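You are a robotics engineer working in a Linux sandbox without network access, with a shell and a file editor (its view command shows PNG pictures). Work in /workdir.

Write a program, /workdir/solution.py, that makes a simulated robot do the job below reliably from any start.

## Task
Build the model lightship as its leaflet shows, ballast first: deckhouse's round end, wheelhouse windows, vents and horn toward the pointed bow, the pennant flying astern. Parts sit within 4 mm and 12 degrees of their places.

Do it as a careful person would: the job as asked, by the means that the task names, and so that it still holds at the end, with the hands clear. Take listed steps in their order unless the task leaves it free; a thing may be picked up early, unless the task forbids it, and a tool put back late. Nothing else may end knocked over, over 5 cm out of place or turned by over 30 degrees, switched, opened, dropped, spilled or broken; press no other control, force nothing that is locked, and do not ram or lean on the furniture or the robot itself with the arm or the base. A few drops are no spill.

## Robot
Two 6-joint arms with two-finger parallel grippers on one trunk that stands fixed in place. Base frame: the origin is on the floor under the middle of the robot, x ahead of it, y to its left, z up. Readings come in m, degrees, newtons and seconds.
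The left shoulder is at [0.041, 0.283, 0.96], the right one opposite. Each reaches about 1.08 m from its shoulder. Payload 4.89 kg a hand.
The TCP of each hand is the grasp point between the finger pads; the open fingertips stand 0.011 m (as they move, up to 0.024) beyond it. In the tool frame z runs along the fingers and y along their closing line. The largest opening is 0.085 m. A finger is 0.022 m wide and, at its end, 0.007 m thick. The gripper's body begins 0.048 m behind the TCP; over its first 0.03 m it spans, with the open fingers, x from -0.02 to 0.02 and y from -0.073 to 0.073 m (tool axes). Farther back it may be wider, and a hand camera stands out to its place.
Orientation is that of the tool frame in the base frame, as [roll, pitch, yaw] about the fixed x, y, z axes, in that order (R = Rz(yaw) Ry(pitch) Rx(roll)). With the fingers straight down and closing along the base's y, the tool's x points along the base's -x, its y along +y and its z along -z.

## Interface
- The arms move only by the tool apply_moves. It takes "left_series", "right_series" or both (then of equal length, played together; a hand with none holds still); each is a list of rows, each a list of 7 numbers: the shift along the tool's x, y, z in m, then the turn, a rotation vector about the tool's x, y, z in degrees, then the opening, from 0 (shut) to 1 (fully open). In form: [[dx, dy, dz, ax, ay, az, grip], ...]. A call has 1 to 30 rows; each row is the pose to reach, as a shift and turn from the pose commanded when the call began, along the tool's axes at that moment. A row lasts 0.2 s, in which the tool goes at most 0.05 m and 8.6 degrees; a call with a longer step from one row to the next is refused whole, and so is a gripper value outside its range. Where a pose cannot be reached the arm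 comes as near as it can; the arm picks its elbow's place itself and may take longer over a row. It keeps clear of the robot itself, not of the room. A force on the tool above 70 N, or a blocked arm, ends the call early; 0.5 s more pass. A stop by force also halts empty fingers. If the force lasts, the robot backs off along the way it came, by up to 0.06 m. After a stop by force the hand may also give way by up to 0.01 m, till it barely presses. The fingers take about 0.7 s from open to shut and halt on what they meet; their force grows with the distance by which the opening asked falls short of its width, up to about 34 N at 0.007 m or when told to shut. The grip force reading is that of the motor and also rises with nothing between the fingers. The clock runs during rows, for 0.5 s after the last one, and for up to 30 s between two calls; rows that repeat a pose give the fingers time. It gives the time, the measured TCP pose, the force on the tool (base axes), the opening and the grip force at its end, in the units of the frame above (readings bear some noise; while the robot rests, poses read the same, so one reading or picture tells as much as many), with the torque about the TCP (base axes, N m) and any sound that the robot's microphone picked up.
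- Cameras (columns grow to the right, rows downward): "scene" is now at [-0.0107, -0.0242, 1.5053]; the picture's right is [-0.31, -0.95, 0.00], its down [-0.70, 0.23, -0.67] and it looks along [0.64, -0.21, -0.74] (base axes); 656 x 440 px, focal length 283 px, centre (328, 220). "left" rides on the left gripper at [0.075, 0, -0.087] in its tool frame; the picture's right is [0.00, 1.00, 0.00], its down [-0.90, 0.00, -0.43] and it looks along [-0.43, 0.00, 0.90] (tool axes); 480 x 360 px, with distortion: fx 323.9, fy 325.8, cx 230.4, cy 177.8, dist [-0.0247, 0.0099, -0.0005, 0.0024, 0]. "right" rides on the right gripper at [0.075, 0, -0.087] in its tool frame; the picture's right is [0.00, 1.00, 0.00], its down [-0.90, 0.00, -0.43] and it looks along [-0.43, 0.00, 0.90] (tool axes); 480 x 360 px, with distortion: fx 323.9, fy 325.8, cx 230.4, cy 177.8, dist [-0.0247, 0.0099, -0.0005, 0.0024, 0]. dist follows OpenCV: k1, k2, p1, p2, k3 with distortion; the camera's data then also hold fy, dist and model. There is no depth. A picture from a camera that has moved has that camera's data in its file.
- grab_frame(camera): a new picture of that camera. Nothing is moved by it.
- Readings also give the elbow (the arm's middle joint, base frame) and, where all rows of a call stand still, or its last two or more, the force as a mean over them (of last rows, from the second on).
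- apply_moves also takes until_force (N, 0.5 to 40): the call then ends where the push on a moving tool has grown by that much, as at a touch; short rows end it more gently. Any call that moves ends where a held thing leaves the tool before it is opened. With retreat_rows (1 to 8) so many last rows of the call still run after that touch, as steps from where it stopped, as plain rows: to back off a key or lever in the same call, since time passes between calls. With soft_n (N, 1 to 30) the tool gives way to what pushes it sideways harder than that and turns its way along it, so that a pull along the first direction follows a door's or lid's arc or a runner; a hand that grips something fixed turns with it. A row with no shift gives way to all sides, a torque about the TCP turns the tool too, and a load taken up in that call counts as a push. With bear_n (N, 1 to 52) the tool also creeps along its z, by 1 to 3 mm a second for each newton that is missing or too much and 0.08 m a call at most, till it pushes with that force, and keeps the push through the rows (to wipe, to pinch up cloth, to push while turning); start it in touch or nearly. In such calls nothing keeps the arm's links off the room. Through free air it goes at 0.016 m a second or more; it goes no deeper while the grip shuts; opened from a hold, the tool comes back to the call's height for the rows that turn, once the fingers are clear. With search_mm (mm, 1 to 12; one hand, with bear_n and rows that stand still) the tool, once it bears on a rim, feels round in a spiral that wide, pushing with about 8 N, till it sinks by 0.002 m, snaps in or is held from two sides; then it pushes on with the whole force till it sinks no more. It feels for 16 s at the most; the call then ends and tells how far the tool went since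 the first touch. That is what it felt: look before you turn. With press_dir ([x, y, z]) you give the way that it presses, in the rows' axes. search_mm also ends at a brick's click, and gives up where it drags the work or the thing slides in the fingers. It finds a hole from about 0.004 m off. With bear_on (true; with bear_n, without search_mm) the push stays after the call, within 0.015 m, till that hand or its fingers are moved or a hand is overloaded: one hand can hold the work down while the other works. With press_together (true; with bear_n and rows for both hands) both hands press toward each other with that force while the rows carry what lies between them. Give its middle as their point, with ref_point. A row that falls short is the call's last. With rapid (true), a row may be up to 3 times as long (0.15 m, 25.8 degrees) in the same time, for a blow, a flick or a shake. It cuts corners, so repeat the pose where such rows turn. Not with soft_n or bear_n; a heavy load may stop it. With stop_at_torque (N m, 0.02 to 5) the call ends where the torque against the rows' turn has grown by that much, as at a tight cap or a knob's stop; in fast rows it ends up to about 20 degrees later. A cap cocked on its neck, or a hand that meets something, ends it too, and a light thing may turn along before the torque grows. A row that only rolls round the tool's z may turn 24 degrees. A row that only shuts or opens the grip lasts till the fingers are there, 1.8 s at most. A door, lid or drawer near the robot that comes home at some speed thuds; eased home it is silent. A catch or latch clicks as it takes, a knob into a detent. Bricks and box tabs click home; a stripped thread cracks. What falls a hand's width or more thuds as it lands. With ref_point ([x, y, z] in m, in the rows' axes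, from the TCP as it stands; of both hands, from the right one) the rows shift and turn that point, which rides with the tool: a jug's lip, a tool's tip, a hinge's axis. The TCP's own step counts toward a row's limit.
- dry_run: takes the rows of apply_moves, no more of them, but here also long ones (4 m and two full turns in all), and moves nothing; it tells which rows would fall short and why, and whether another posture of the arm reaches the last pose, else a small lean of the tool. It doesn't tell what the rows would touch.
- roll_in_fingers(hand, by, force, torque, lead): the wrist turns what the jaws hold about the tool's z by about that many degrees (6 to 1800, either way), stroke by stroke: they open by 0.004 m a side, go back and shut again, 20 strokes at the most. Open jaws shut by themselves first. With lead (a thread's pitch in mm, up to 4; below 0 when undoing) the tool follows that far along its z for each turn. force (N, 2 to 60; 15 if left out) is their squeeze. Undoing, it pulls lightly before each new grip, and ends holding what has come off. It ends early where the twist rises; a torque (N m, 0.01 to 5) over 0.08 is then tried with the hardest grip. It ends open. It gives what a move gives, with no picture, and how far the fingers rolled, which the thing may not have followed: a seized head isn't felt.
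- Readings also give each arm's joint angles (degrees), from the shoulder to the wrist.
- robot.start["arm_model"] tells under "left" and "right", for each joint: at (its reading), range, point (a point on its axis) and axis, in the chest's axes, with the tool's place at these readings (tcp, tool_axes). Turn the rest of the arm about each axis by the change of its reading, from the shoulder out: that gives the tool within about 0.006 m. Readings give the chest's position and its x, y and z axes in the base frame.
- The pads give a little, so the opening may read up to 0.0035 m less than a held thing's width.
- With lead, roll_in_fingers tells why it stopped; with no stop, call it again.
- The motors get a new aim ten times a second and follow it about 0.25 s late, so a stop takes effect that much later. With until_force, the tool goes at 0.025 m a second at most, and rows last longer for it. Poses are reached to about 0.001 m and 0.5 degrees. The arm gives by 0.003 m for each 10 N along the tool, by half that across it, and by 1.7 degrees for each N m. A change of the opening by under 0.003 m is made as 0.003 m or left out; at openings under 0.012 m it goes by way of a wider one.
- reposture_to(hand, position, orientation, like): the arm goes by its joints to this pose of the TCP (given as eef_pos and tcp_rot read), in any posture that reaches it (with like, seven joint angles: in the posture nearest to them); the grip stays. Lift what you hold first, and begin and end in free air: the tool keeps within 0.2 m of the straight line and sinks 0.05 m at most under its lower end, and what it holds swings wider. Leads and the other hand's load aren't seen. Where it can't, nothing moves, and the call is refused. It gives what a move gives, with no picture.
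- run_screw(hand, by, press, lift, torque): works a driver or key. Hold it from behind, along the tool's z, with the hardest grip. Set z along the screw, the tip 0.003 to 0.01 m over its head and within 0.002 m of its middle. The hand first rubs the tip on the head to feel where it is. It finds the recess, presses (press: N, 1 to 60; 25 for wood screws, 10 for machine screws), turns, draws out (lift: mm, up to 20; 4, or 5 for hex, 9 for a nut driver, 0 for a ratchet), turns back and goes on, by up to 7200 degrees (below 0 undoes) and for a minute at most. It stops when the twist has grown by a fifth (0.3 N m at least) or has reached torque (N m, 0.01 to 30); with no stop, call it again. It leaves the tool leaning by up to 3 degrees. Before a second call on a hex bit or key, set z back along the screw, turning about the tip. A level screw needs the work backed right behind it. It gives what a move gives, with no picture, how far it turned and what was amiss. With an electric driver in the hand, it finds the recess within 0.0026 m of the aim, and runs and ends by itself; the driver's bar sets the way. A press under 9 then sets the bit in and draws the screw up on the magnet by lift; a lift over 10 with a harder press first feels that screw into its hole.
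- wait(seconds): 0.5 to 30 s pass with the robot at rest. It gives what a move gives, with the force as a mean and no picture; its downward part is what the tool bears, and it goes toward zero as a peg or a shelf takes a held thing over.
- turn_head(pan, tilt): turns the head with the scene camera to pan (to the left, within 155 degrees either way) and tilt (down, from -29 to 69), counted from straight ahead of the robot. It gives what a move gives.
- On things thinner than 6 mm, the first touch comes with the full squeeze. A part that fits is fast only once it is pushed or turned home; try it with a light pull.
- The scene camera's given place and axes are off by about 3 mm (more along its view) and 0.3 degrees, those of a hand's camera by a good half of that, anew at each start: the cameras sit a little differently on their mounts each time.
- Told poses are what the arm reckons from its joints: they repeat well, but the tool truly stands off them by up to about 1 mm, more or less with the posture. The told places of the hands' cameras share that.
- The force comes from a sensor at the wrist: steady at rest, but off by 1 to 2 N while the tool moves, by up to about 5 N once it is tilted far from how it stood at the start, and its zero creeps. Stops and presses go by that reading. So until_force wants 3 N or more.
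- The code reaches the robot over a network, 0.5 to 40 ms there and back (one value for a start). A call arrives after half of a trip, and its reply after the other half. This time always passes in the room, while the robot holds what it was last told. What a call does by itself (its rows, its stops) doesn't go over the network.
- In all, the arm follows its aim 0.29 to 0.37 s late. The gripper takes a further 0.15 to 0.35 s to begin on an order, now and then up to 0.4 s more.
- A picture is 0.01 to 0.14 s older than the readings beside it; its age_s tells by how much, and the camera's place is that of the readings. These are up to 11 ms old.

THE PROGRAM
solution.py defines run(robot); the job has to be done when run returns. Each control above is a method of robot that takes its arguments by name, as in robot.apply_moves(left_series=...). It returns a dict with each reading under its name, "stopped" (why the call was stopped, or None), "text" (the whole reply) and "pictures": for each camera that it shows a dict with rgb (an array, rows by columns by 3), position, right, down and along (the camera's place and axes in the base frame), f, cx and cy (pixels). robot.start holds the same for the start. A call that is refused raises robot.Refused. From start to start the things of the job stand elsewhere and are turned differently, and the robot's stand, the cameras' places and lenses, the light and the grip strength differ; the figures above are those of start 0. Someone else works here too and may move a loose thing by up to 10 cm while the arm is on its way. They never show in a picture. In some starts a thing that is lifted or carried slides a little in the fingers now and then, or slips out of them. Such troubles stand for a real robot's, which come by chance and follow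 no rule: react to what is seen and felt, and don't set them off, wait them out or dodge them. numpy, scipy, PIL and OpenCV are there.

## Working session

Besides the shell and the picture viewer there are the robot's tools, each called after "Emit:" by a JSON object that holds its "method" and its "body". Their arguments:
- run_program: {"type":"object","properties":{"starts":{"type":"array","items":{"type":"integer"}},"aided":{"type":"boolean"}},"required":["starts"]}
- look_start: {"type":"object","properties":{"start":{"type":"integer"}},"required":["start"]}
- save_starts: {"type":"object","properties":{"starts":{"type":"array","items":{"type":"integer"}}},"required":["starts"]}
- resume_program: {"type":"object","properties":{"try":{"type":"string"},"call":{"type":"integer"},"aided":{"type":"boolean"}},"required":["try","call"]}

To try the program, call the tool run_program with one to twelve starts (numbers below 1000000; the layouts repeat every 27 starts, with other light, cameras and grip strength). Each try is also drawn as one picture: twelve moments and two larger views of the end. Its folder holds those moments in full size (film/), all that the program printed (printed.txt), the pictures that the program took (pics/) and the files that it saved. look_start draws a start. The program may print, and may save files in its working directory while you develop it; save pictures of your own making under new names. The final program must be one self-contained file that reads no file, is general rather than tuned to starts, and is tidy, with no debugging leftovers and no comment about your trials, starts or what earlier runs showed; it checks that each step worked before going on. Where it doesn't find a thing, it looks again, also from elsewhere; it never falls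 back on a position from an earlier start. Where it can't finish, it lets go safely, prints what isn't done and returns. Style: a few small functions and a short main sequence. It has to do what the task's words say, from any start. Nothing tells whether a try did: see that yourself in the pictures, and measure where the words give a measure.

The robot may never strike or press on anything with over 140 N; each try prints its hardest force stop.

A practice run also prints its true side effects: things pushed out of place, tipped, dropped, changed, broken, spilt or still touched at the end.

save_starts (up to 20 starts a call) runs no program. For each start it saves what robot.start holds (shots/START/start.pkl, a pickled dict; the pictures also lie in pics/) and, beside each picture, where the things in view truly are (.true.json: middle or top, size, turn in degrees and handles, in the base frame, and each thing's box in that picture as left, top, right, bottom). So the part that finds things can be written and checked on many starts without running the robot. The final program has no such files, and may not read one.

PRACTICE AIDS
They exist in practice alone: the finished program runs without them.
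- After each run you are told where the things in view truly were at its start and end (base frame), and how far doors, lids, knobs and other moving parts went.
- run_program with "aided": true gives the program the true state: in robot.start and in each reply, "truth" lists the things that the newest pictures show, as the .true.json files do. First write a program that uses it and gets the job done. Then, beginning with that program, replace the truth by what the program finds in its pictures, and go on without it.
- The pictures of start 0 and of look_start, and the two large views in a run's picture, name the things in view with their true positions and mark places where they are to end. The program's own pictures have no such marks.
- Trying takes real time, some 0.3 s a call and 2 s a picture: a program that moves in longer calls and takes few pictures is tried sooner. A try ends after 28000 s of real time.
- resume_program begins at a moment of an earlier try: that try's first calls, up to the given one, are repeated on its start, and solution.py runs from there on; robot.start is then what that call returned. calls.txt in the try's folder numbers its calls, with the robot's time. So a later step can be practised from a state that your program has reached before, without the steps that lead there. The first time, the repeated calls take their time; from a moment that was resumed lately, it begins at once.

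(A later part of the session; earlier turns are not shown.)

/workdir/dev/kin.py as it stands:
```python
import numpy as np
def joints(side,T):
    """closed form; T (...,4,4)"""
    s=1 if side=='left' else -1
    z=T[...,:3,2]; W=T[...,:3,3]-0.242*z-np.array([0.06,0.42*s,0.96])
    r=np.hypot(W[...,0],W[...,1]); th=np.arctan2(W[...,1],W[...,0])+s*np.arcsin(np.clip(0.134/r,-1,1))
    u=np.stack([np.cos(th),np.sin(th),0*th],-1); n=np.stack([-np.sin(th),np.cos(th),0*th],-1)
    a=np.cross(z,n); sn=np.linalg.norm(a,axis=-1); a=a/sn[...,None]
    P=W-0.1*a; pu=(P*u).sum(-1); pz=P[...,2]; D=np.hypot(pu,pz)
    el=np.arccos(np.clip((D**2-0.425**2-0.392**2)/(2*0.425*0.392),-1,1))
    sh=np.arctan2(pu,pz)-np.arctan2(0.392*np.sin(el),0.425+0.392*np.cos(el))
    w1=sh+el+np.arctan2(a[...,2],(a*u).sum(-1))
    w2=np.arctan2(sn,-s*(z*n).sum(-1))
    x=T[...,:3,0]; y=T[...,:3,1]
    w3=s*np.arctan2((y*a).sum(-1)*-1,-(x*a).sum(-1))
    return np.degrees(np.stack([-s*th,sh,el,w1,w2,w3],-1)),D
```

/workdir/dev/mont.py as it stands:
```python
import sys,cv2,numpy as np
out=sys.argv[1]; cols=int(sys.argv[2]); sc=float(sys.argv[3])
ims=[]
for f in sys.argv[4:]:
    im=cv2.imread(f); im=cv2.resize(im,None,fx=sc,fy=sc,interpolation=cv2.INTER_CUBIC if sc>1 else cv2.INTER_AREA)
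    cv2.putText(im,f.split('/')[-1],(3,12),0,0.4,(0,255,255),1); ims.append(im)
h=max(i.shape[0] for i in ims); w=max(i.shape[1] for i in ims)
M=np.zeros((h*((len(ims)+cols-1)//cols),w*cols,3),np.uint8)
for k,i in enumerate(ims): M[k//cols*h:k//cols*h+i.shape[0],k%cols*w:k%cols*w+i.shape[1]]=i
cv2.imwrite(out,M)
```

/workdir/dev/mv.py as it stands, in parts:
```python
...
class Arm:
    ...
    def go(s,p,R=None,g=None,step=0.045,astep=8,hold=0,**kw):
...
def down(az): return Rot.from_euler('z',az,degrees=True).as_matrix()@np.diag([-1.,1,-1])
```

View /tmp/m2.png

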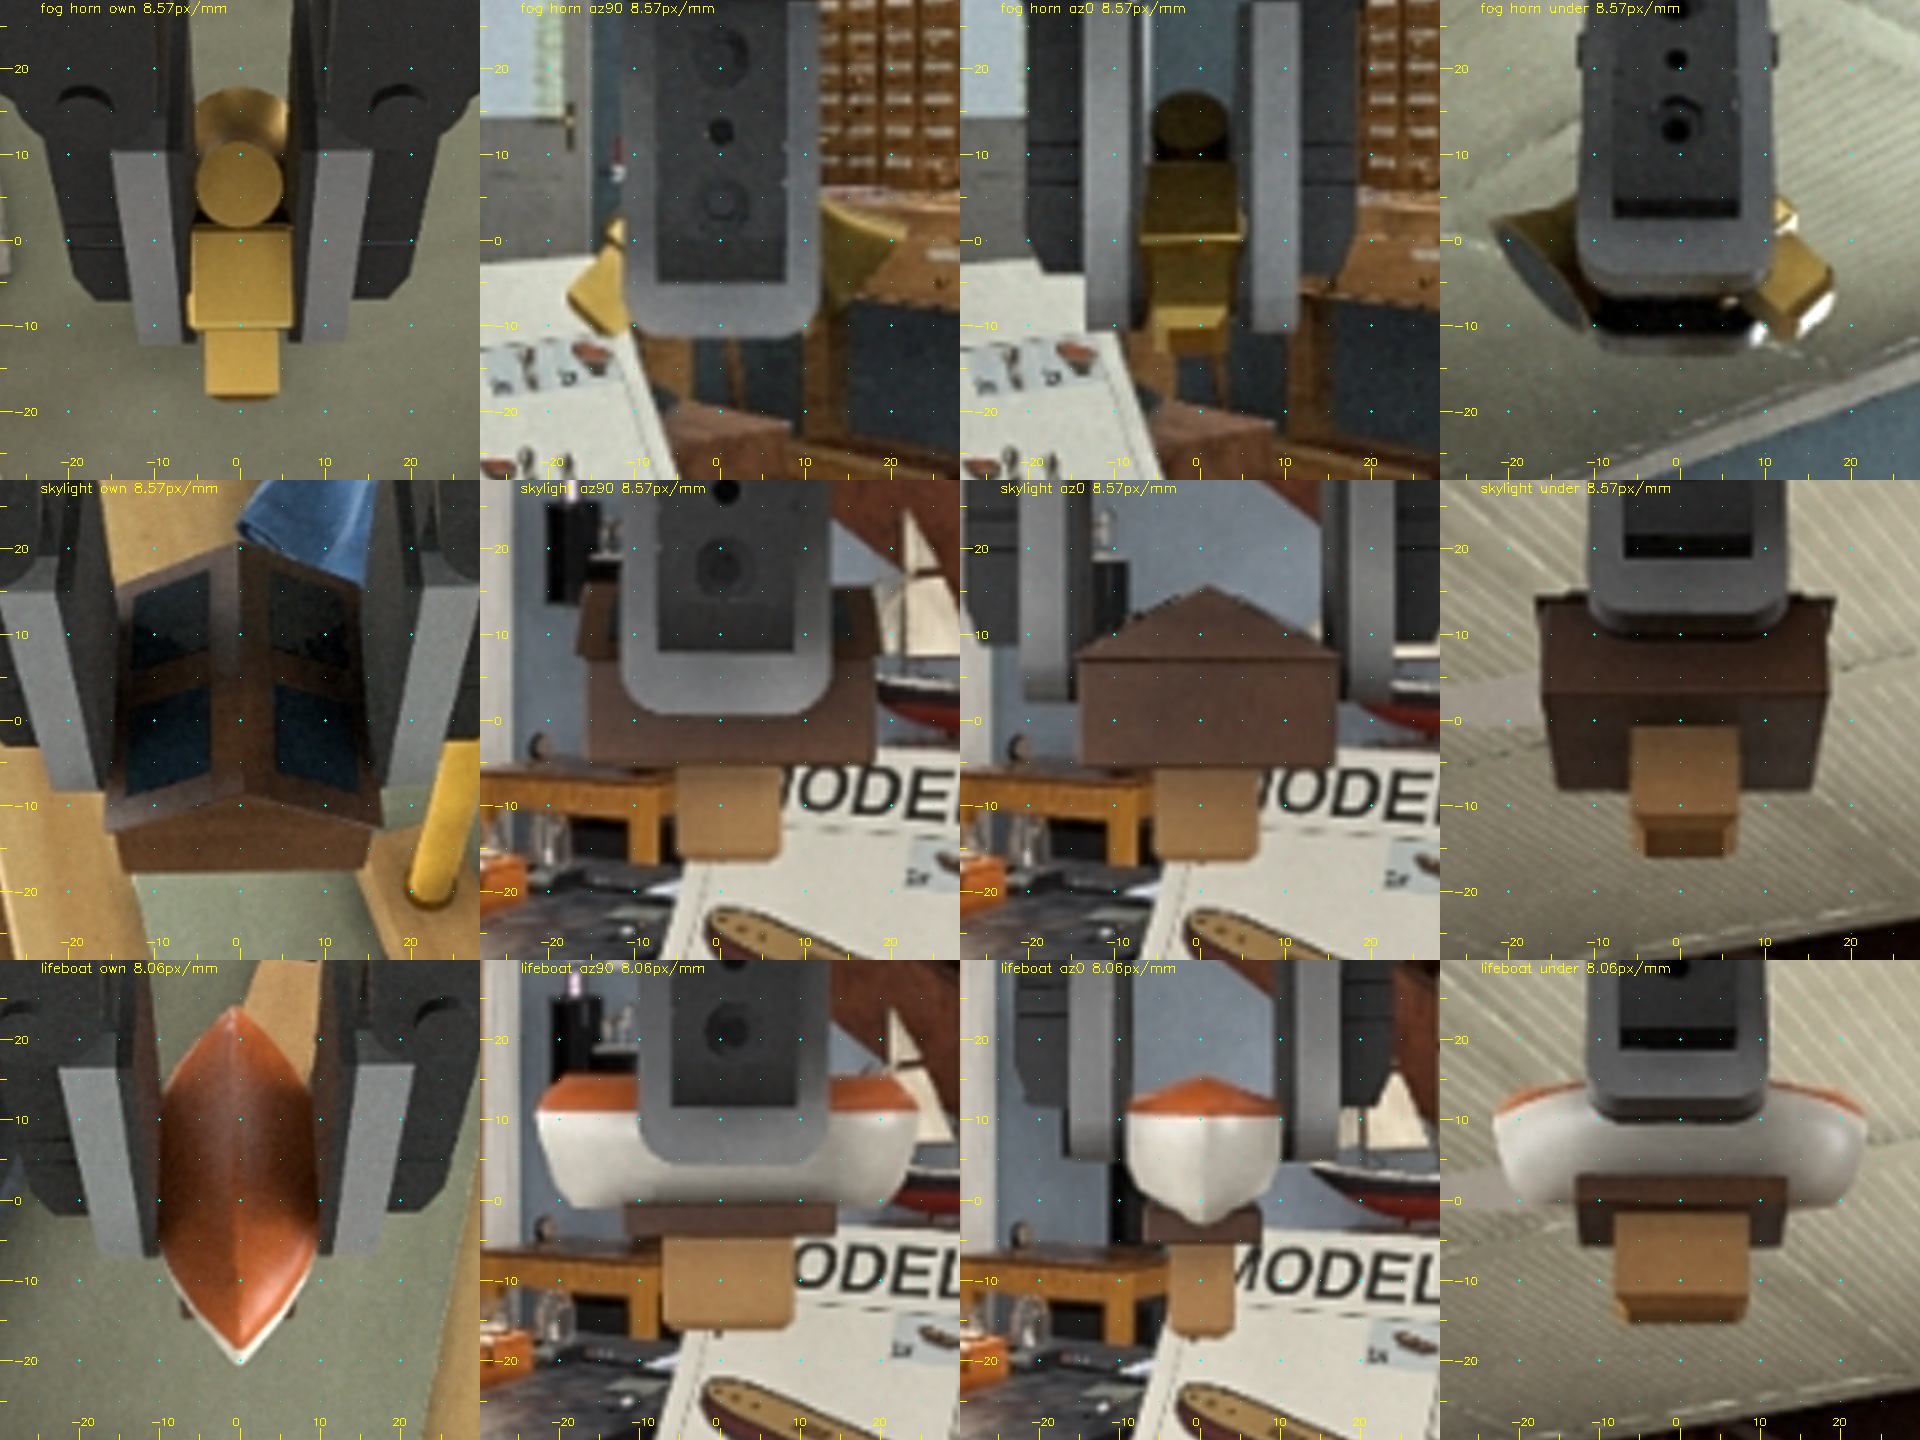

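View /tmp/m.png

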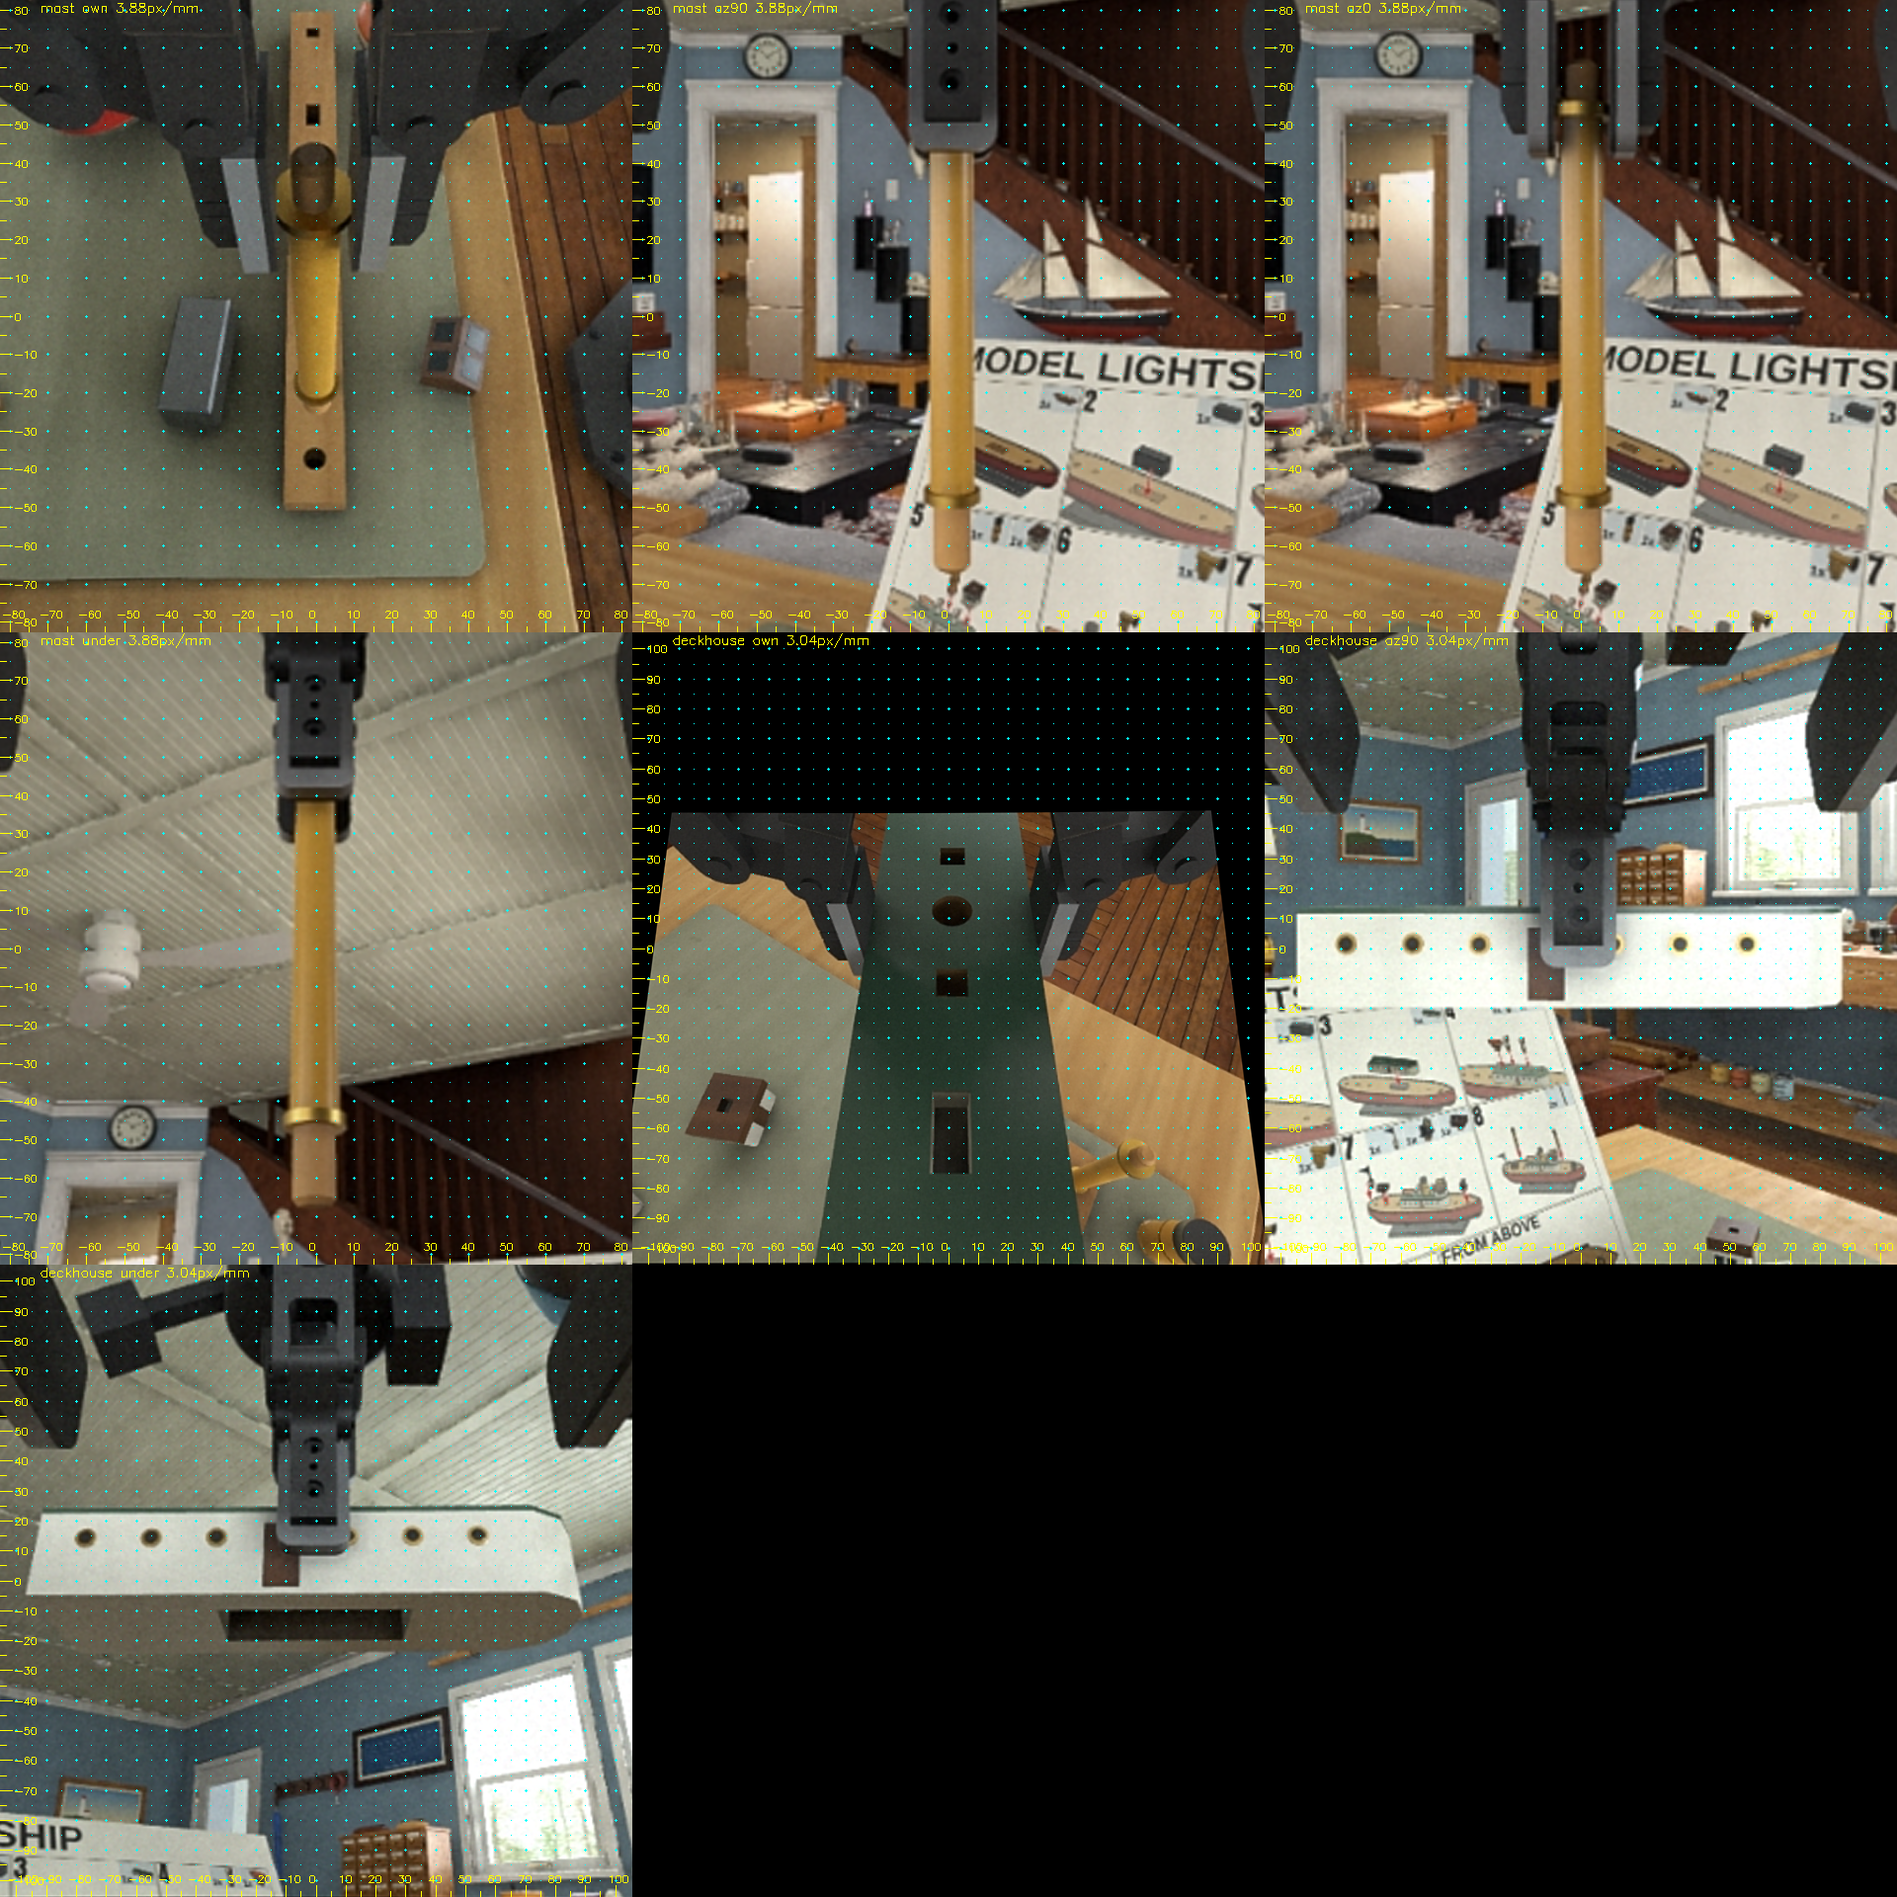

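```bash
cd /workdir
python3 - <<'E'
import sys,pickle,cv2; sys.path.insert(0,'dev')
from mv import *
np.set_printoptions(precision=2,suppress=True)
ims=[]
for st in range(12):
  d=pickle.load(open(f'shots/{st}/start.pkl','rb'))
  for side in('left','right'):
    p=d['pictures'][side]; R=np.array(d['arm_model'][side]['tool_axes']).T
    A=R.T@np.array([p['right'],p['down'],p['along']]).T
    if st<7: print(st,side,1000*R.T@(p['position']-d[side+'_eef_pos']),np.degrees(np.arcsin([A[0,0],A[2,0],-A[0,2]])),p['f'],p['fy'],p['cx'],p['cy'],p['dist'],d[side+'_grip_width'])
    K=np.array([[p['f'],0,p['cx']],[0,p['fy'],p['cy']],[0,0,1]])
    im=cv2.undistort(p['rgb'],K,p['dist'],None,np.array([[320,0,240],[0,320,180],[0,0,1.]]))
    if side=='left': ims.append(im[200:360,:,::-1].copy())
for im in ims:
    for x in(105,375): cv2.line(im,(x,0),(x,160),(0,255,0))
    cv2.line(im,(0,30),(480,30),(0,255,0)); cv2.line(im,(0,105),(480,105),(0,255,0))
cv2.imwrite('/tmp/m.png',np.vstack([np.hstack(ims[i:i+3]) for i in range(0,12,3)]))
E
```

```text
0 left [ 74.83   0.65 -87.78] [-0.05  0.03 25.47] 323.9 325.8 230.4 177.8 [-0.02  0.01 -0.    0.    0.  ] 0.0852
0 right [ 75.22  -0.07 -86.18] [-0.06  0.04 25.49] 323.9 325.8 230.4 177.8 [-0.02  0.01 -0.    0.    0.  ] 0.0852
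1 left [ 75.04   0.67 -87.97] [-0.03 -0.03 25.45] 323.9 325.8 230.4 177.8 [-0.02  0.01 -0.    0.    0.  ] 0.0853
1 right [ 75.57  -0.08 -86.32] [-0.05 -0.02 25.44] 323.9 325.8 230.4 177.8 [-0.02  0.01 -0.    0.    0.  ] 0.0853
2 left [ 74.88   0.59 -87.82] [-0.01  0.1  25.56] 323.9 325.8 230.4 177.8 [-0.02  0.01 -0.    0.    0.  ] 0.0853
2 right [ 74.93  -0.09 -86.18] [-0.    0.09 25.55] 323.9 325.8 230.4 177.8 [-0.02  0.01 -0.    0.    0.  ] 0.0853
3 left [ 74.96   0.56 -88.12] [-0.02  0.01 25.51] 323.9 325.8 230.4 177.8 [-0.02  0.01 -0.    0.    0.  ] 0.0853
3 right [ 75.04  -0.48 -86.14] [-0.01 -0.01 25.5 ] 323.9 325.8 230.4 177.8 [-0.02  0.01 -0.    0.    0.  ] 0.0853
4 left [ 74.72   0.92 -87.98] [ 0.05  0.07 25.59] 323.9 325.8 230.4 177.8 [-0.02  0.01 -0.    0.    0.  ] 0.0853
4 right [ 75.27  -0.27 -86.32] [ 0.06  0.05 25.57] 323.9 325.8 230.4 177.8 [-0.02  0.01 -0.    0.    0.  ] 0.0853
5 left [ 75.12   0.78 -87.96] [-0.08 -0.05 25.5 ] 323.9 325.8 230.4 177.8 [-0.02  0.01 -0.    0.    0.  ] 0.0851
5 right [ 75.12  -0.46 -86.29] [-0.09 -0.05 25.51] 323.9 325.8 230.4 177.8 [-0.02  0.01 -0.    0.    0.  ] 0.0851
6 left [ 74.99   0.64 -87.79] [-0.01  0.01 25.49] 323.9 325.8 230.4 177.8 [-0.02  0.01 -0.    0.    0.  ] 0.0852
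6 right [ 75.12   0.01 -86.38] [-0.01 -0.01 25.49] 323.9 325.8 230.4 177.8 [-0.02  0.01 -0.    0.    0.  ] 0.0852
```

View /tmp/m.png

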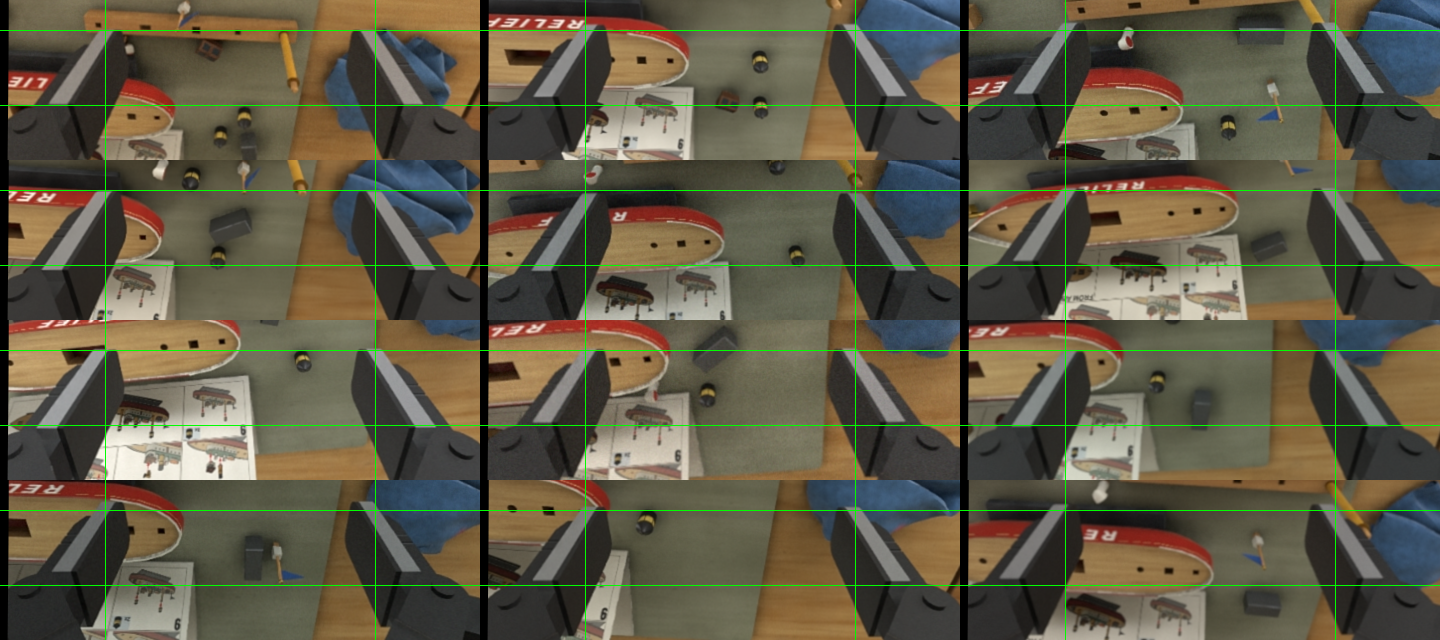

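```bash
cd /workdir; mkdir -p src; cat > src/a_geometry.py <<'E'
"""Builds the model lightship from its kit, in the order of the leaflet.

Every part is described by a few convex solids. These models are fitted to the hand
cameras' pictures (colours to find a part, edges to measure it) and also serve to
choose grasps and paths that keep the hand clear of everything else.
"""
from dataclasses import dataclass, field
from functools import cached_property
from itertools import product

import cv2
import numpy as np
from scipy.spatial import ConvexHull
from scipy.spatial.transform import Rotation

MM = 0.001


# ---------------------------------------------------------------- poses (4 x 4 matrices)

def shift(x=0.0, y=0.0, z=0.0):
    pose = np.eye(4)
    pose[:3, 3] = x, y, z
    return pose


def turn(axes, degrees):
    """Rotation about fixed axes, in the order given."""
    pose = np.eye(4)
    pose[:3, :3] = Rotation.from_euler(axes, degrees, degrees=True).as_matrix()
    return pose


def nudged(pose, step, pivot):
    """The pose shifted by step[:3] and turned by the rotation vector step[3:] about a pivot."""
    change = np.eye(4)
    change[:3, :3] = Rotation.from_rotvec(step[3:]).as_matrix()
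    change[:3, 3] = pivot + step[:3] - change[:3, :3] @ pivot
    return change @ pose


def inverse(pose):
    return np.linalg.inv(pose)


def moved(pose, points):
    return points @ pose[:3, :3].T + pose[:3, 3]


def rotation_vector(pose):
    return Rotation.from_matrix(pose[..., :3, :3]).as_rotvec()


def length(vectors):
    return np.linalg.norm(vectors, axis=-1)


def unit(vectors):
    return vectors / np.maximum(length(vectors), 1e-12)[..., None]


def angle(a, b):
    return np.degrees(np.arccos(np.clip(np.sum(unit(a) * unit(b), -1), -1, 1)))


def heading(vector):
    return np.degrees(np.arctan2(vector[1], vector[0]))


E
cat > src/e_arm.py <<'E'
# ---------------------------------------------------------------- arms

SHOULDER = np.array([0.06, 0.42, 0.96])
UPPER_ARM, FOREARM, WRIST_ASIDE, WRIST_LINK, HAND = 0.425, 0.392, 0.134, 0.1, 0.242
JOINT_RANGE = np.array([[-70, -30, 14, 25, 28, -172], [80, 100, 148, 215, 152, 172]])
MAX_OPENING = 0.085
DOWN = turn('y', 180)


def solve_joints(sign, pose):
    """Joint angles for a tool pose, elbow up; sign is 1 for the left arm, -1 for the right."""
    x, y, z = pose[:3, :3].T
    wrist = pose[:3, 3] - HAND * z - SHOULDER * (1, sign, 1)
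    aside = np.arcsin(min(1, WRIST_ASIDE / np.hypot(*wrist[:2])))
    pan = np.arctan2(wrist[1], wrist[0]) + sign * aside
    out, across = np.array([[np.cos(pan), np.sin(pan), 0], [-np.sin(pan), np.cos(pan), 0]])
    link = unit(np.cross(z, across))
    ahead, above = (wrist - WRIST_LINK * link) @ out, wrist[2] - WRIST_LINK * link[2]
    bend = (ahead ** 2 + above ** 2 - UPPER_ARM ** 2 - FOREARM ** 2) / (2 * UPPER_ARM * FOREARM)
    elbow = np.arccos(np.clip(bend, -1, 1))
    lift = np.arctan2(ahead, above) - np.arctan2(FOREARM * np.sin(elbow), UPPER_ARM + FOREARM * bend)
    pitch = lift + elbow + np.arctan2(link[2], link @ out)
    swing = np.arccos(np.clip(-sign * z @ across, -1, 1))
    return np.degrees([-sign * pan, lift, elbow, pitch, swing, sign * np.arctan2(-y @ link, -x @ link)])


def arm_chain(sign, joints):
    """The tool pose, and points along the arm from the elbow to the wrist."""
    pan, lift, elbow, pitch, swing, roll = np.radians(joints)
    out = np.array([np.cos(pan), -sign * np.sin(pan), 0])
    up = np.array([0, 0, 1.0])
    across = np.cross(up, out)
    upper, fore, link = (np.sin(a) * out + np.cos(a) * up
                         for a in (lift, lift + elbow, lift + elbow - pitch + np.pi / 2))
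    first = SHOULDER * (1, sign, 1) + UPPER_ARM * upper
    second = first + FOREARM * fore
    third = second - sign * WRIST_ASIDE * across
    wrist = third + WRIST_LINK * link
    z = np.sin(swing) * np.cross(across, link) - sign * np.cos(swing) * across
    x = -np.cos(roll) * link + sign * np.sin(roll) * np.cross(z, link)
    pose = shift(*(wrist + HAND * z))
    pose[:3, :3] = np.column_stack([x, np.cross(z, x), z])
    return pose, np.vstack([np.linspace(first, second, 5), third, wrist, wrist + 0.06 * z])


def in_range(joints):
    return bool(np.all((JOINT_RANGE[0] <= joints) & (joints <= JOINT_RANGE[1])))


E
cat > dev/lib.py <<'E'
import glob
_src=''.join(open(f).read() for f in sorted(glob.glob('/workdir/src/*.py')))
open('/tmp/_lib.py','w').write(_src)
exec(compile(_src,'/tmp/_lib.py','exec'))
np.set_printoptions(precision=2,suppress=True,linewidth=160)
E
python3 - <<'E'
import sys,pickle; sys.path.insert(0,'dev')
from lib import *
for sign in (1,-1):
    q=np.random.uniform(JOINT_RANGE[0]*0.5+20,JOINT_RANGE[1]*0.7); T,pts=arm_chain(sign,q); print(q,solve_joints(sign,T))
V=pickle.load(open('runs/008_start24/views.pkl','rb'))
for t,tag,T,G,w,p,tr in V:
    if tag=='own': print(t['name'],1000*moved(inverse(G),p['position']), 1000*(p['position']-moved(G,np.array([.075,0,-.087]))),G[:3,3])
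E
```

```text
[ 8.65 28.2  79.07 89.68 68.96 80.34] [ 8.65 28.2  79.07 89.68 68.96 80.34]
[55.71 15.03 62.83 47.6  51.4  64.22] [55.71 15.03 62.83 47.6  51.4  64.22]
mast [ 75.21   0.86 -88.1 ] [0.84 0.29 1.1 ] [0.66 0.33 0.98]
blue pennant [ 74.69   0.75 -87.73] [0.1  0.81 0.73] [0.61 0.2  0.98]
ship funnel [ 75.28  -0.2  -86.33] [ 0.05 -0.34 -0.67] [ 0.72 -0.46  0.98]
cowl vent [ 74.91   0.62 -88.24] [-0.27  0.57  1.23] [0.64 0.11 0.98]
wheelhouse [ 75.18  -0.28 -86.19] [-0.26 -0.2  -0.81] [ 0.64 -0.16  0.98]
windlass [ 75.33   0.14 -86.37] [-0.34 -0.09 -0.64] [ 0.66 -0.34  0.98]
masthead lantern [ 74.75   0.67 -88.04] [-0.64  0.34  1.03] [0.88 0.31 0.98]
```

```bash
cd /workdir; cat > src/b_shapes.py <<'E'
# ---------------------------------------------------------------- shapes (given in mm)

MATERIALS = ('mat', 'wood', 'white', 'black', 'grey', 'brass', 'yellow', 'orange', 'red',
             'brown', 'blue', 'green', 'pane', 'hole', 'pad', 'lens')


def box(material, x, y, z):
    """A solid is its material and its corner points. A single number is a half width."""
    spans = [(-s, s) if np.isscalar(s) else s for s in (x, y, z)]
    return material, np.array(list(product(*spans)), float)


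def prism(material, outline, *levels):
    """The outline repeated at (scale, z) levels."""
    return material, np.array([(s * x, s * y, z) for s, z in levels for x, y in outline], float)


def lathe(material, *levels, sides=20):
    """A round solid about z, from (radius, z) levels."""
    around = (np.arange(sides) + 0.5) * 2 * np.pi / sides
    return prism(material, 1.006 * np.column_stack([np.cos(around), np.sin(around)]), *levels)


def put(solid, x=0.0, y=0.0, z=0.0, turned=np.eye(4)):
    return solid[0], moved(shift(x, y, z) @ turned, solid[1])


def peg(x, y, depth, material='wood'):
    outline = list(product((-x, x), (-y, y)))
    return prism(material, outline, (1, 0), (1, 1.5 - depth), (1 - 1 / min(x, y), -depth))


def socket(x, z, long, wide=None, y=0.0):
    """The dark mouth of a square socket, or of a round one if no width is given."""
    if wide is None:
        return put(lathe('hole', (long / 2, -0.5), (long / 2, 0.05)), x, y, z)
    return put(box('hole', long / 2, wide / 2, (-0.5, 0.05)), x, y, z)


class Shape:
    """A union of convex solids, with points along its edges and over its faces (in m)."""

    def __init__(self, solids, spacing=1.5):
        hulls = [ConvexHull(points * MM) for _, points in solids]
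        planes = [h.equations[np.unique(h.equations.round(5), axis=0, return_index=True)[1]] for h in hulls]
        self.planes = np.vstack(planes).astype(np.float32)
        self.first_plane = np.cumsum([0] + [len(p) for p in planes[:-1]])
        self.materials = np.array([MATERIALS.index(name) for name, _ in solids])
        self.corners = np.vstack([h.points[h.vertices] for h in hulls])
        self.low, self.high = self.corners.min(0), self.corners.max(0)
        self.middle, self.radius = (self.low + self.high) / 2, length(self.high - self.low) / 2
        samples = [sample for h in hulls for sample in edge_samples(h, spacing * MM)]
        self.edge, self.tangent, self.sides, self.weight = map(np.array, zip(*samples))
        self.skin = np.vstack([self.corners, self.edge[::2]] + [face_samples(h, 4 * MM) for h in hulls])

    def cast(self, origins, rays):
        """Distance and material of what each ray meets first (inf and -1 for nothing)."""
        slope = rays.astype(np.float32) @ self.planes[:, :3].T + np.float32(1e-12)
        reach = -(origins.astype(np.float32) @ self.planes[:, :3].T + self.planes[:, 3]) / slope
        enter = np.maximum.reduceat(np.where(slope < 0, reach, -np.inf), self.first_plane, 1)
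        leave = np.minimum.reduceat(np.where(slope > 0, reach, np.inf), self.first_plane, 1)
        enter[(enter > leave) | (enter < 0)] = np.inf
        distance = enter.min(1)
        return distance, np.where(distance < np.inf, self.materials[enter.argmin(1)], -1)

    def outline(self, eye):
        """The edges that show from the eye: points, tangents, weights, materials on both sides."""
        facing = np.einsum('ijk,ik->ij', self.sides, eye - self.edge) > 0
        sharp = np.sum(self.sides[:, 0] * self.sides[:, 1], 1) < 0.7
        chosen = (facing[:, 0] != facing[:, 1]) | (facing[:, 0] & sharp)
        points, tangents, weights = self.edge[chosen], self.tangent[chosen], self.weight[chosen]
        rays, distance = unit(points - eye), length(points - eye)
        aside = np.cross(rays, tangents)
        (near_a, a), (near_b, b) = (self.cast(eye, unit(points + s * unit(aside) - eye))
                                    for s in (0.3 * MM, -0.3 * MM))
        shows = np.abs(np.minimum(near_a, near_b) - distance) < 2.5 * MM
        crease = facing[chosen].all(1) | (np.minimum(near_a, near_b) + 5 * MM < np.maximum(near_a, near_b))
        weights = weights * length(aside) * shows * np.where(a != b, 1, 0.25 * crease)
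        keep = weights > 0
        return points[keep], tangents[keep], weights[keep], np.column_stack([a, b])[keep]


def edge_samples(hull, spacing):
    for facet, corner in np.ndindex(hull.neighbors.shape):
        normals = hull.equations[[facet, hull.neighbors[facet, corner]], :3]
        if facet < hull.neighbors[facet, corner] and normals[0] @ normals[1] < 0.9999:
            start, end = hull.points[np.delete(hull.simplices[facet], corner)]
            count = int(np.ceil(length(end - start) / spacing))
            for share in (np.arange(count) + 0.5) / count:
                yield start + share * (end - start), unit(end - start), normals, length(end - start) / count / spacing


def face_samples(hull, spacing):
    a, b, c = hull.points[hull.simplices].transpose(1, 0, 2)
    areas = length(np.cross(b - a, c - a))
    random = np.random.default_rng(0)
    facets = random.choice(len(areas), int(hull.area / spacing ** 2) + 1, p=areas / areas.sum())
    return np.einsum('ij,ijk->ik', random.dirichlet((1, 1, 1), len(facets)), hull.points[hull.simplices[facets]])


E
cat > dev/pmodels.py <<'E'
# parametric models for measuring
from lib import *
FORWARD=turn('y',90); ACROSS=turn('x',90)
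def ballast(L=30,W=13,H=32,c=1.5,cb=1.5):
    return [('grey',np.vstack([box('',L,W,(cb,H-c))[1],box('',L-c,W-c,(cb,H))[1],box('',L-cb,W-cb,(0,H-c))[1]]))]
def deckhouse(L=85,W=25,H=30,x0=60,x1=59,x2=28,x3=5,x4=-18,x5=-55,s1=15,s2=9,s3=13,s5=17,g=0.6,dx=-8.5,dw=5.7,pz=18.5,pr=3,p0=-64,pp=21):
    o=[(-L,-W),(-L,W)]+[(x0+(L-x0)*np.cos(a),W*np.sin(a)) for a in np.radians(np.arange(-90,91,30))]
    return [prism('white',o,(1,0),(1,H-g)),prism('green',o,(1,H-g),(1,H)),socket(x1,H,s1,s1),socket(x2,H,s2,s2),socket(x3,H,s3),socket(x4,H,s2,s2),socket(x5,H,s5,s2),
      box('brown',(dx-dw,dx+dw),W+.1,(2,24))]+[put(lathe('pane',(pr,-W-.1),(pr,W+.1),sides=8),p0+pp*k,0,pz,ACROSS) for k in range(6)]
def vent(p=4,d=10,fr=7,fh=2,r=6,hz=30,mx=8,mr=9,r2=7.6,x2=1,r3=6,x3=-3.5,xb=-6.3,rr=7.7):
    return [peg(p,p,d),lathe('white',(fr,0),(fr,fh),(r,fh+1.5)),lathe('white',(r,1),(r,hz)),put(lathe('white',(mr,mx),(r2,x2),(r3,x3),(2.5,xb)),0,0,hz,FORWARD),put(lathe('red',(rr,mx-1),(rr,mx+.1)),0,0,hz,FORWARD)]
def wheelhouse(p=7,d=12,bx=16,by=18,h=26,rx=18,ry=20,H=36,s=8.7,ww=4,wp=10.4,w0=14,w1=22.5,sx=7.5,sp=10,dw=5.5,d0=1,d1=22):
    return [peg(p,p,d),box('white',bx,by,(0,h)),box('brown',rx,ry,(h,H)),socket(0,H,s,s),box('brown',(-bx-.1,0),dw,(d0,d1))]+[box('pane',(0,bx+.1),(y-ww,y+ww),(w0,w1)) for y in(-wp,0,wp)]+[box('pane',(x-ww,x+ww),by+.1,(w0,w1)) for x in(sx,sx-sp)]
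def funnel(p=6,d=12,fr=11.5,fh=2,r=10.5,b=47,H=60,tr=11.2,rz=31):
    return [lathe('wood',(p,0),(p,1.5-d),(p-1,-d)),lathe('yellow',(fr,0),(fr,fh),(r,fh+2)),lathe('yellow',(r,1),(r,b)),lathe('black',(r,b),(tr,H))]
def horn(p=4,d=8,c=6,h=12,z=17,r=4.5,x0=-8,x1=6,x2=14,r2=6,x3=20,r3=9,ri=7.5):
    return [peg(p,p,d,'brass'),box('brass',c,c,(0,h))]+[put(s,0,0,z,FORWARD) for s in(lathe('brass',(r,x0),(r,x1)),lathe('brass',(r,x1),(r2,x2)),lathe('brass',(r2,x2),(r3,x3)),lathe('black',(ri,x3-.5),(ri,x3+.1)))]
def windlass(p=6,d=12,bx=11,by=13,bh=3,cx=8,c0=9,c1=12,H=25,z=17.5,r=6,gr=8,g0=5,g1=7):
    return [peg(p,p,d),box('black',bx,by,(0,bh)),box('black',cx,(c0,c1),(bh,H)),box('black',cx,(-c1,-c0),(bh,H))]+[put(s,0,0,z,ACROSS) for s in(lathe('brass',(r,-c0),(r,c0)),lathe('green',(gr,g0),(gr,g1)),lathe('green',(gr,-g0),(gr,-g1)))]
def skylight(p=6,d=12,bx=16,by=14,h=12,rx=17,ry=15,H=20,x0=2.5,x1=13.5,y0=3,y1=12):
    panes=[('pane',np.array([(sx*x,sy*y,H-(H-h)*y/ry+t) for x in(x0,x1) for y in(y0,y1) for t in(-.5,.3)])) for sx in(1,-1) for sy in(1,-1)]
    return [peg(p,p,d),box('brown',bx,by,(0,h)),('brown',np.array([(x,y,z) for x in(-rx,rx) for y,z in((-ry,h),(ry,h),(0,H))]))]+panes
def lifeboat(px=8,py=4,d=12,cx=13,cy=7,ch=4,L=24,W=10.3,h=15.5,H=19.6,k=19,rl=20,m=9,mz=8,ml=22,e=2):
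    t=np.linspace(-1,1,11)
    def ring(L,W,z): return [(L*a,s*W*(1-abs(a)**e),z) for a in t for s in(1,-1)]
    return [peg(px,py,d),box('brown',cx,cy,(0,ch)),('white',np.array(ring(L,W,h)+ring(ml,m,mz)+[(k,0,ch-.5),(-k,0,ch-.5)])),('orange',np.array(ring(L,W,h)+[(rl,0,H),(-rl,0,H)]))]
def pennant(p=4,d=10,b=6,h=16,r=1.8,H=64,br=2.4,fx=34,f0=42.5,f1=58.5,fz=50.5):
    return [peg(p,p,d),box('white',b,b,(0,h)),lathe('wood',(r,h),(r,H-3),sides=10),lathe('brass',(1,H-2*br),(br,H-1.4*br),(br,H-.6*br),(1,H),sides=10),('blue',np.array([(x,y,z) for x,z in((-r,f0),(-r,f1),(-fx,fz)) for y in(-.6,.6)]))]
def mast(p=5,d=18,cr=7,ch=4,r=6,r2=5.8,t0=101,t1=105,tr=7.5,H=115,pr=4):
    return [lathe('wood',(p,0),(p,1.5-d),(p-1,-d)),lathe('brass',(cr,0),(cr,ch)),lathe('yellow',(r,ch),(r2,t0)),lathe('brass',(tr,t0),(tr,t1)),lathe('wood',(pr,t1),(pr,H-1.5),(pr-1,H))]
def lantern(r=11.5,h=12,g=10,h2=25,cr=12,h3=27,r4=4,h4=33,H=37,r5=2,s=4.6):
    return [lathe('black',(r,0),(r,h)),lathe('lens',(g,h),(g,h2)),lathe('black',(cr,h2),(cr,h3),(r4,h4)),lathe('black',(r4,h4),(r5,H),sides=10)]
PM={'ballast block':ballast,'deckhouse':deckhouse,'cowl vent':vent,'wheelhouse':wheelhouse,'ship funnel':funnel,'fog horn':horn,'windlass':windlass,'skylight':skylight,'lifeboat':lifeboat,'blue pennant':pennant,'mast':mast,'masthead lantern':lantern}
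if __name__=='__main__':
    import time
    for n,f in PM.items():
        t=time.time(); s=Shape(f()); t1=time.time(); o=s.outline(np.array([.1,.05,.1])); print(n,(s.high-s.low)*1000,len(s.planes),len(s.edge),len(s.skin),len(o[0]),round(t1-t,3),round(time.time()-t1,4))
E
cd dev; python3 pmodels.py; cd ..
cat > solution.py <<'E'
import sys,os,time,pickle
sys.path.insert(0,'/workdir/dev')
from mv import *
import lib
def run(robot):
    A={'left':Arm(robot,'left'),'right':Arm(robot,'right')}
    truth=robot.start['truth']
    ms=sorted([t for t in truth if t['name']=='mast'],key=lambda t:t['centre'][1])
    yaw=ms[0]['yaw']; H=lib.turn('z',yaw); H[:2,3]=np.array(ms[1]['centre'][:2])-H[:2,:2]@[-0.37,-0.12]
    out=[]
    def snap(a,tag):
        robot.wait(seconds=0.5); r=robot.wait(seconds=0.5) if False else None
        f=robot.grab_frame(camera=a.side); out.append(dict(tag=tag,side=a.side,pic=f['pictures'][a.side],truth=f['truth'],p=a.p,R=a.R))
    def look(a,tg,d,az,el,tag):
        R=down(az)@Rot.from_euler('y',-(64.5-el),degrees=True).as_matrix()
        p=np.array(tg)-R@np.array([-0.43,0,0.903])*d-R@np.array([0.075,0,-0.087])
        T=np.eye(4);T[:3,:3]=R;T[:3,3]=p
        if not lib.in_range(lib.solve_joints(1 if a.side=='left' else -1,T)): print('skip',tag,az,el); return
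        a.go(p,R); snap(a,tag)
    A['left'].go([0.35,0.55,1.1]); A['right'].go([0.35,-0.55,1.1])
    robot.turn_head(pan=0,tilt=45); f=robot.grab_frame(camera='scene'); out.append(dict(tag='scene',side='scene',pic=f['pictures']['scene'],truth=f['truth']))
    for side,sg in(('left',-1),('right',1)):
        a=A[side]
        for x,y,el in [(.42,-.17,80),(.25,-.17,80),(.08,-.17,80),(.08,-.04,62),(.2,.07,66),(.4,.07,66)]:
            look(a,lib.moved(H,np.array([sg*x,y,0.746])),0.33,yaw+90,el,'survey')
        for x,az,el in [(.12,0,80),(.12,-70,65),(.12,70,65),(0,0,55)]:
            look(a,lib.moved(H,np.array([sg*x,0,0.83])),0.22,yaw+90+az,el,'hull')
        a.go([0.5,-sg*0.4,1.05],down(0))
        for t in truth:
            if 'size' not in t or 'lightship' in t['name']: continue
            c=np.array(t['centre'])
            if (lib.moved(lib.inverse(H),c)[0]>0)!=(sg>0): continue
            for az,el in [(0,80),(-60,58),(60,58)]:
                look(a,c,0.235 if t['name']!='deckhouse' else 0.26,az,el,t['name'])
        a.go([0.35,-sg*0.55,1.1],down(0))
    pickle.dump(dict(H=H,views=out,start=robot.start),open('data.pkl','wb'))
E
```

```text
ballast block [60. 26. 32.] 14 544 808 143 0.012 0.0044
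deckhouse [170.    50.2   30.05] 134 3749 5625 1080 0.076 0.0117
cowl vent [15.06 17.89 48.94] 158 1256 1085 173 0.035 0.0016
wheelhouse [36.   40.   48.05] 64 1400 1889 412 0.028 0.0054
ship funnel [22.85 22.85 72.  ] 128 1600 1444 196 0.038 0.0016
fog horn [28.1  17.89 33.94] 104 888 830 196 0.026 0.0013
windlass [22.   26.   37.45] 94 1072 1073 340 0.027 0.0019
skylight [34. 30. 32.] 45 737 902 382 0.016 0.0015
lifeboat [48.  20.6 31.6] 102 1145 995 249 0.023 0.0013
blue pennant [40. 12. 74.] 65 741 628 251 0.018 0.0011
mast [ 14.9  14.9 133. ] 150 2240 1729 273 0.048 0.0019
masthead lantern [23.85 23.85 37.  ] 98 960 919 177 0.025 0.0011
```

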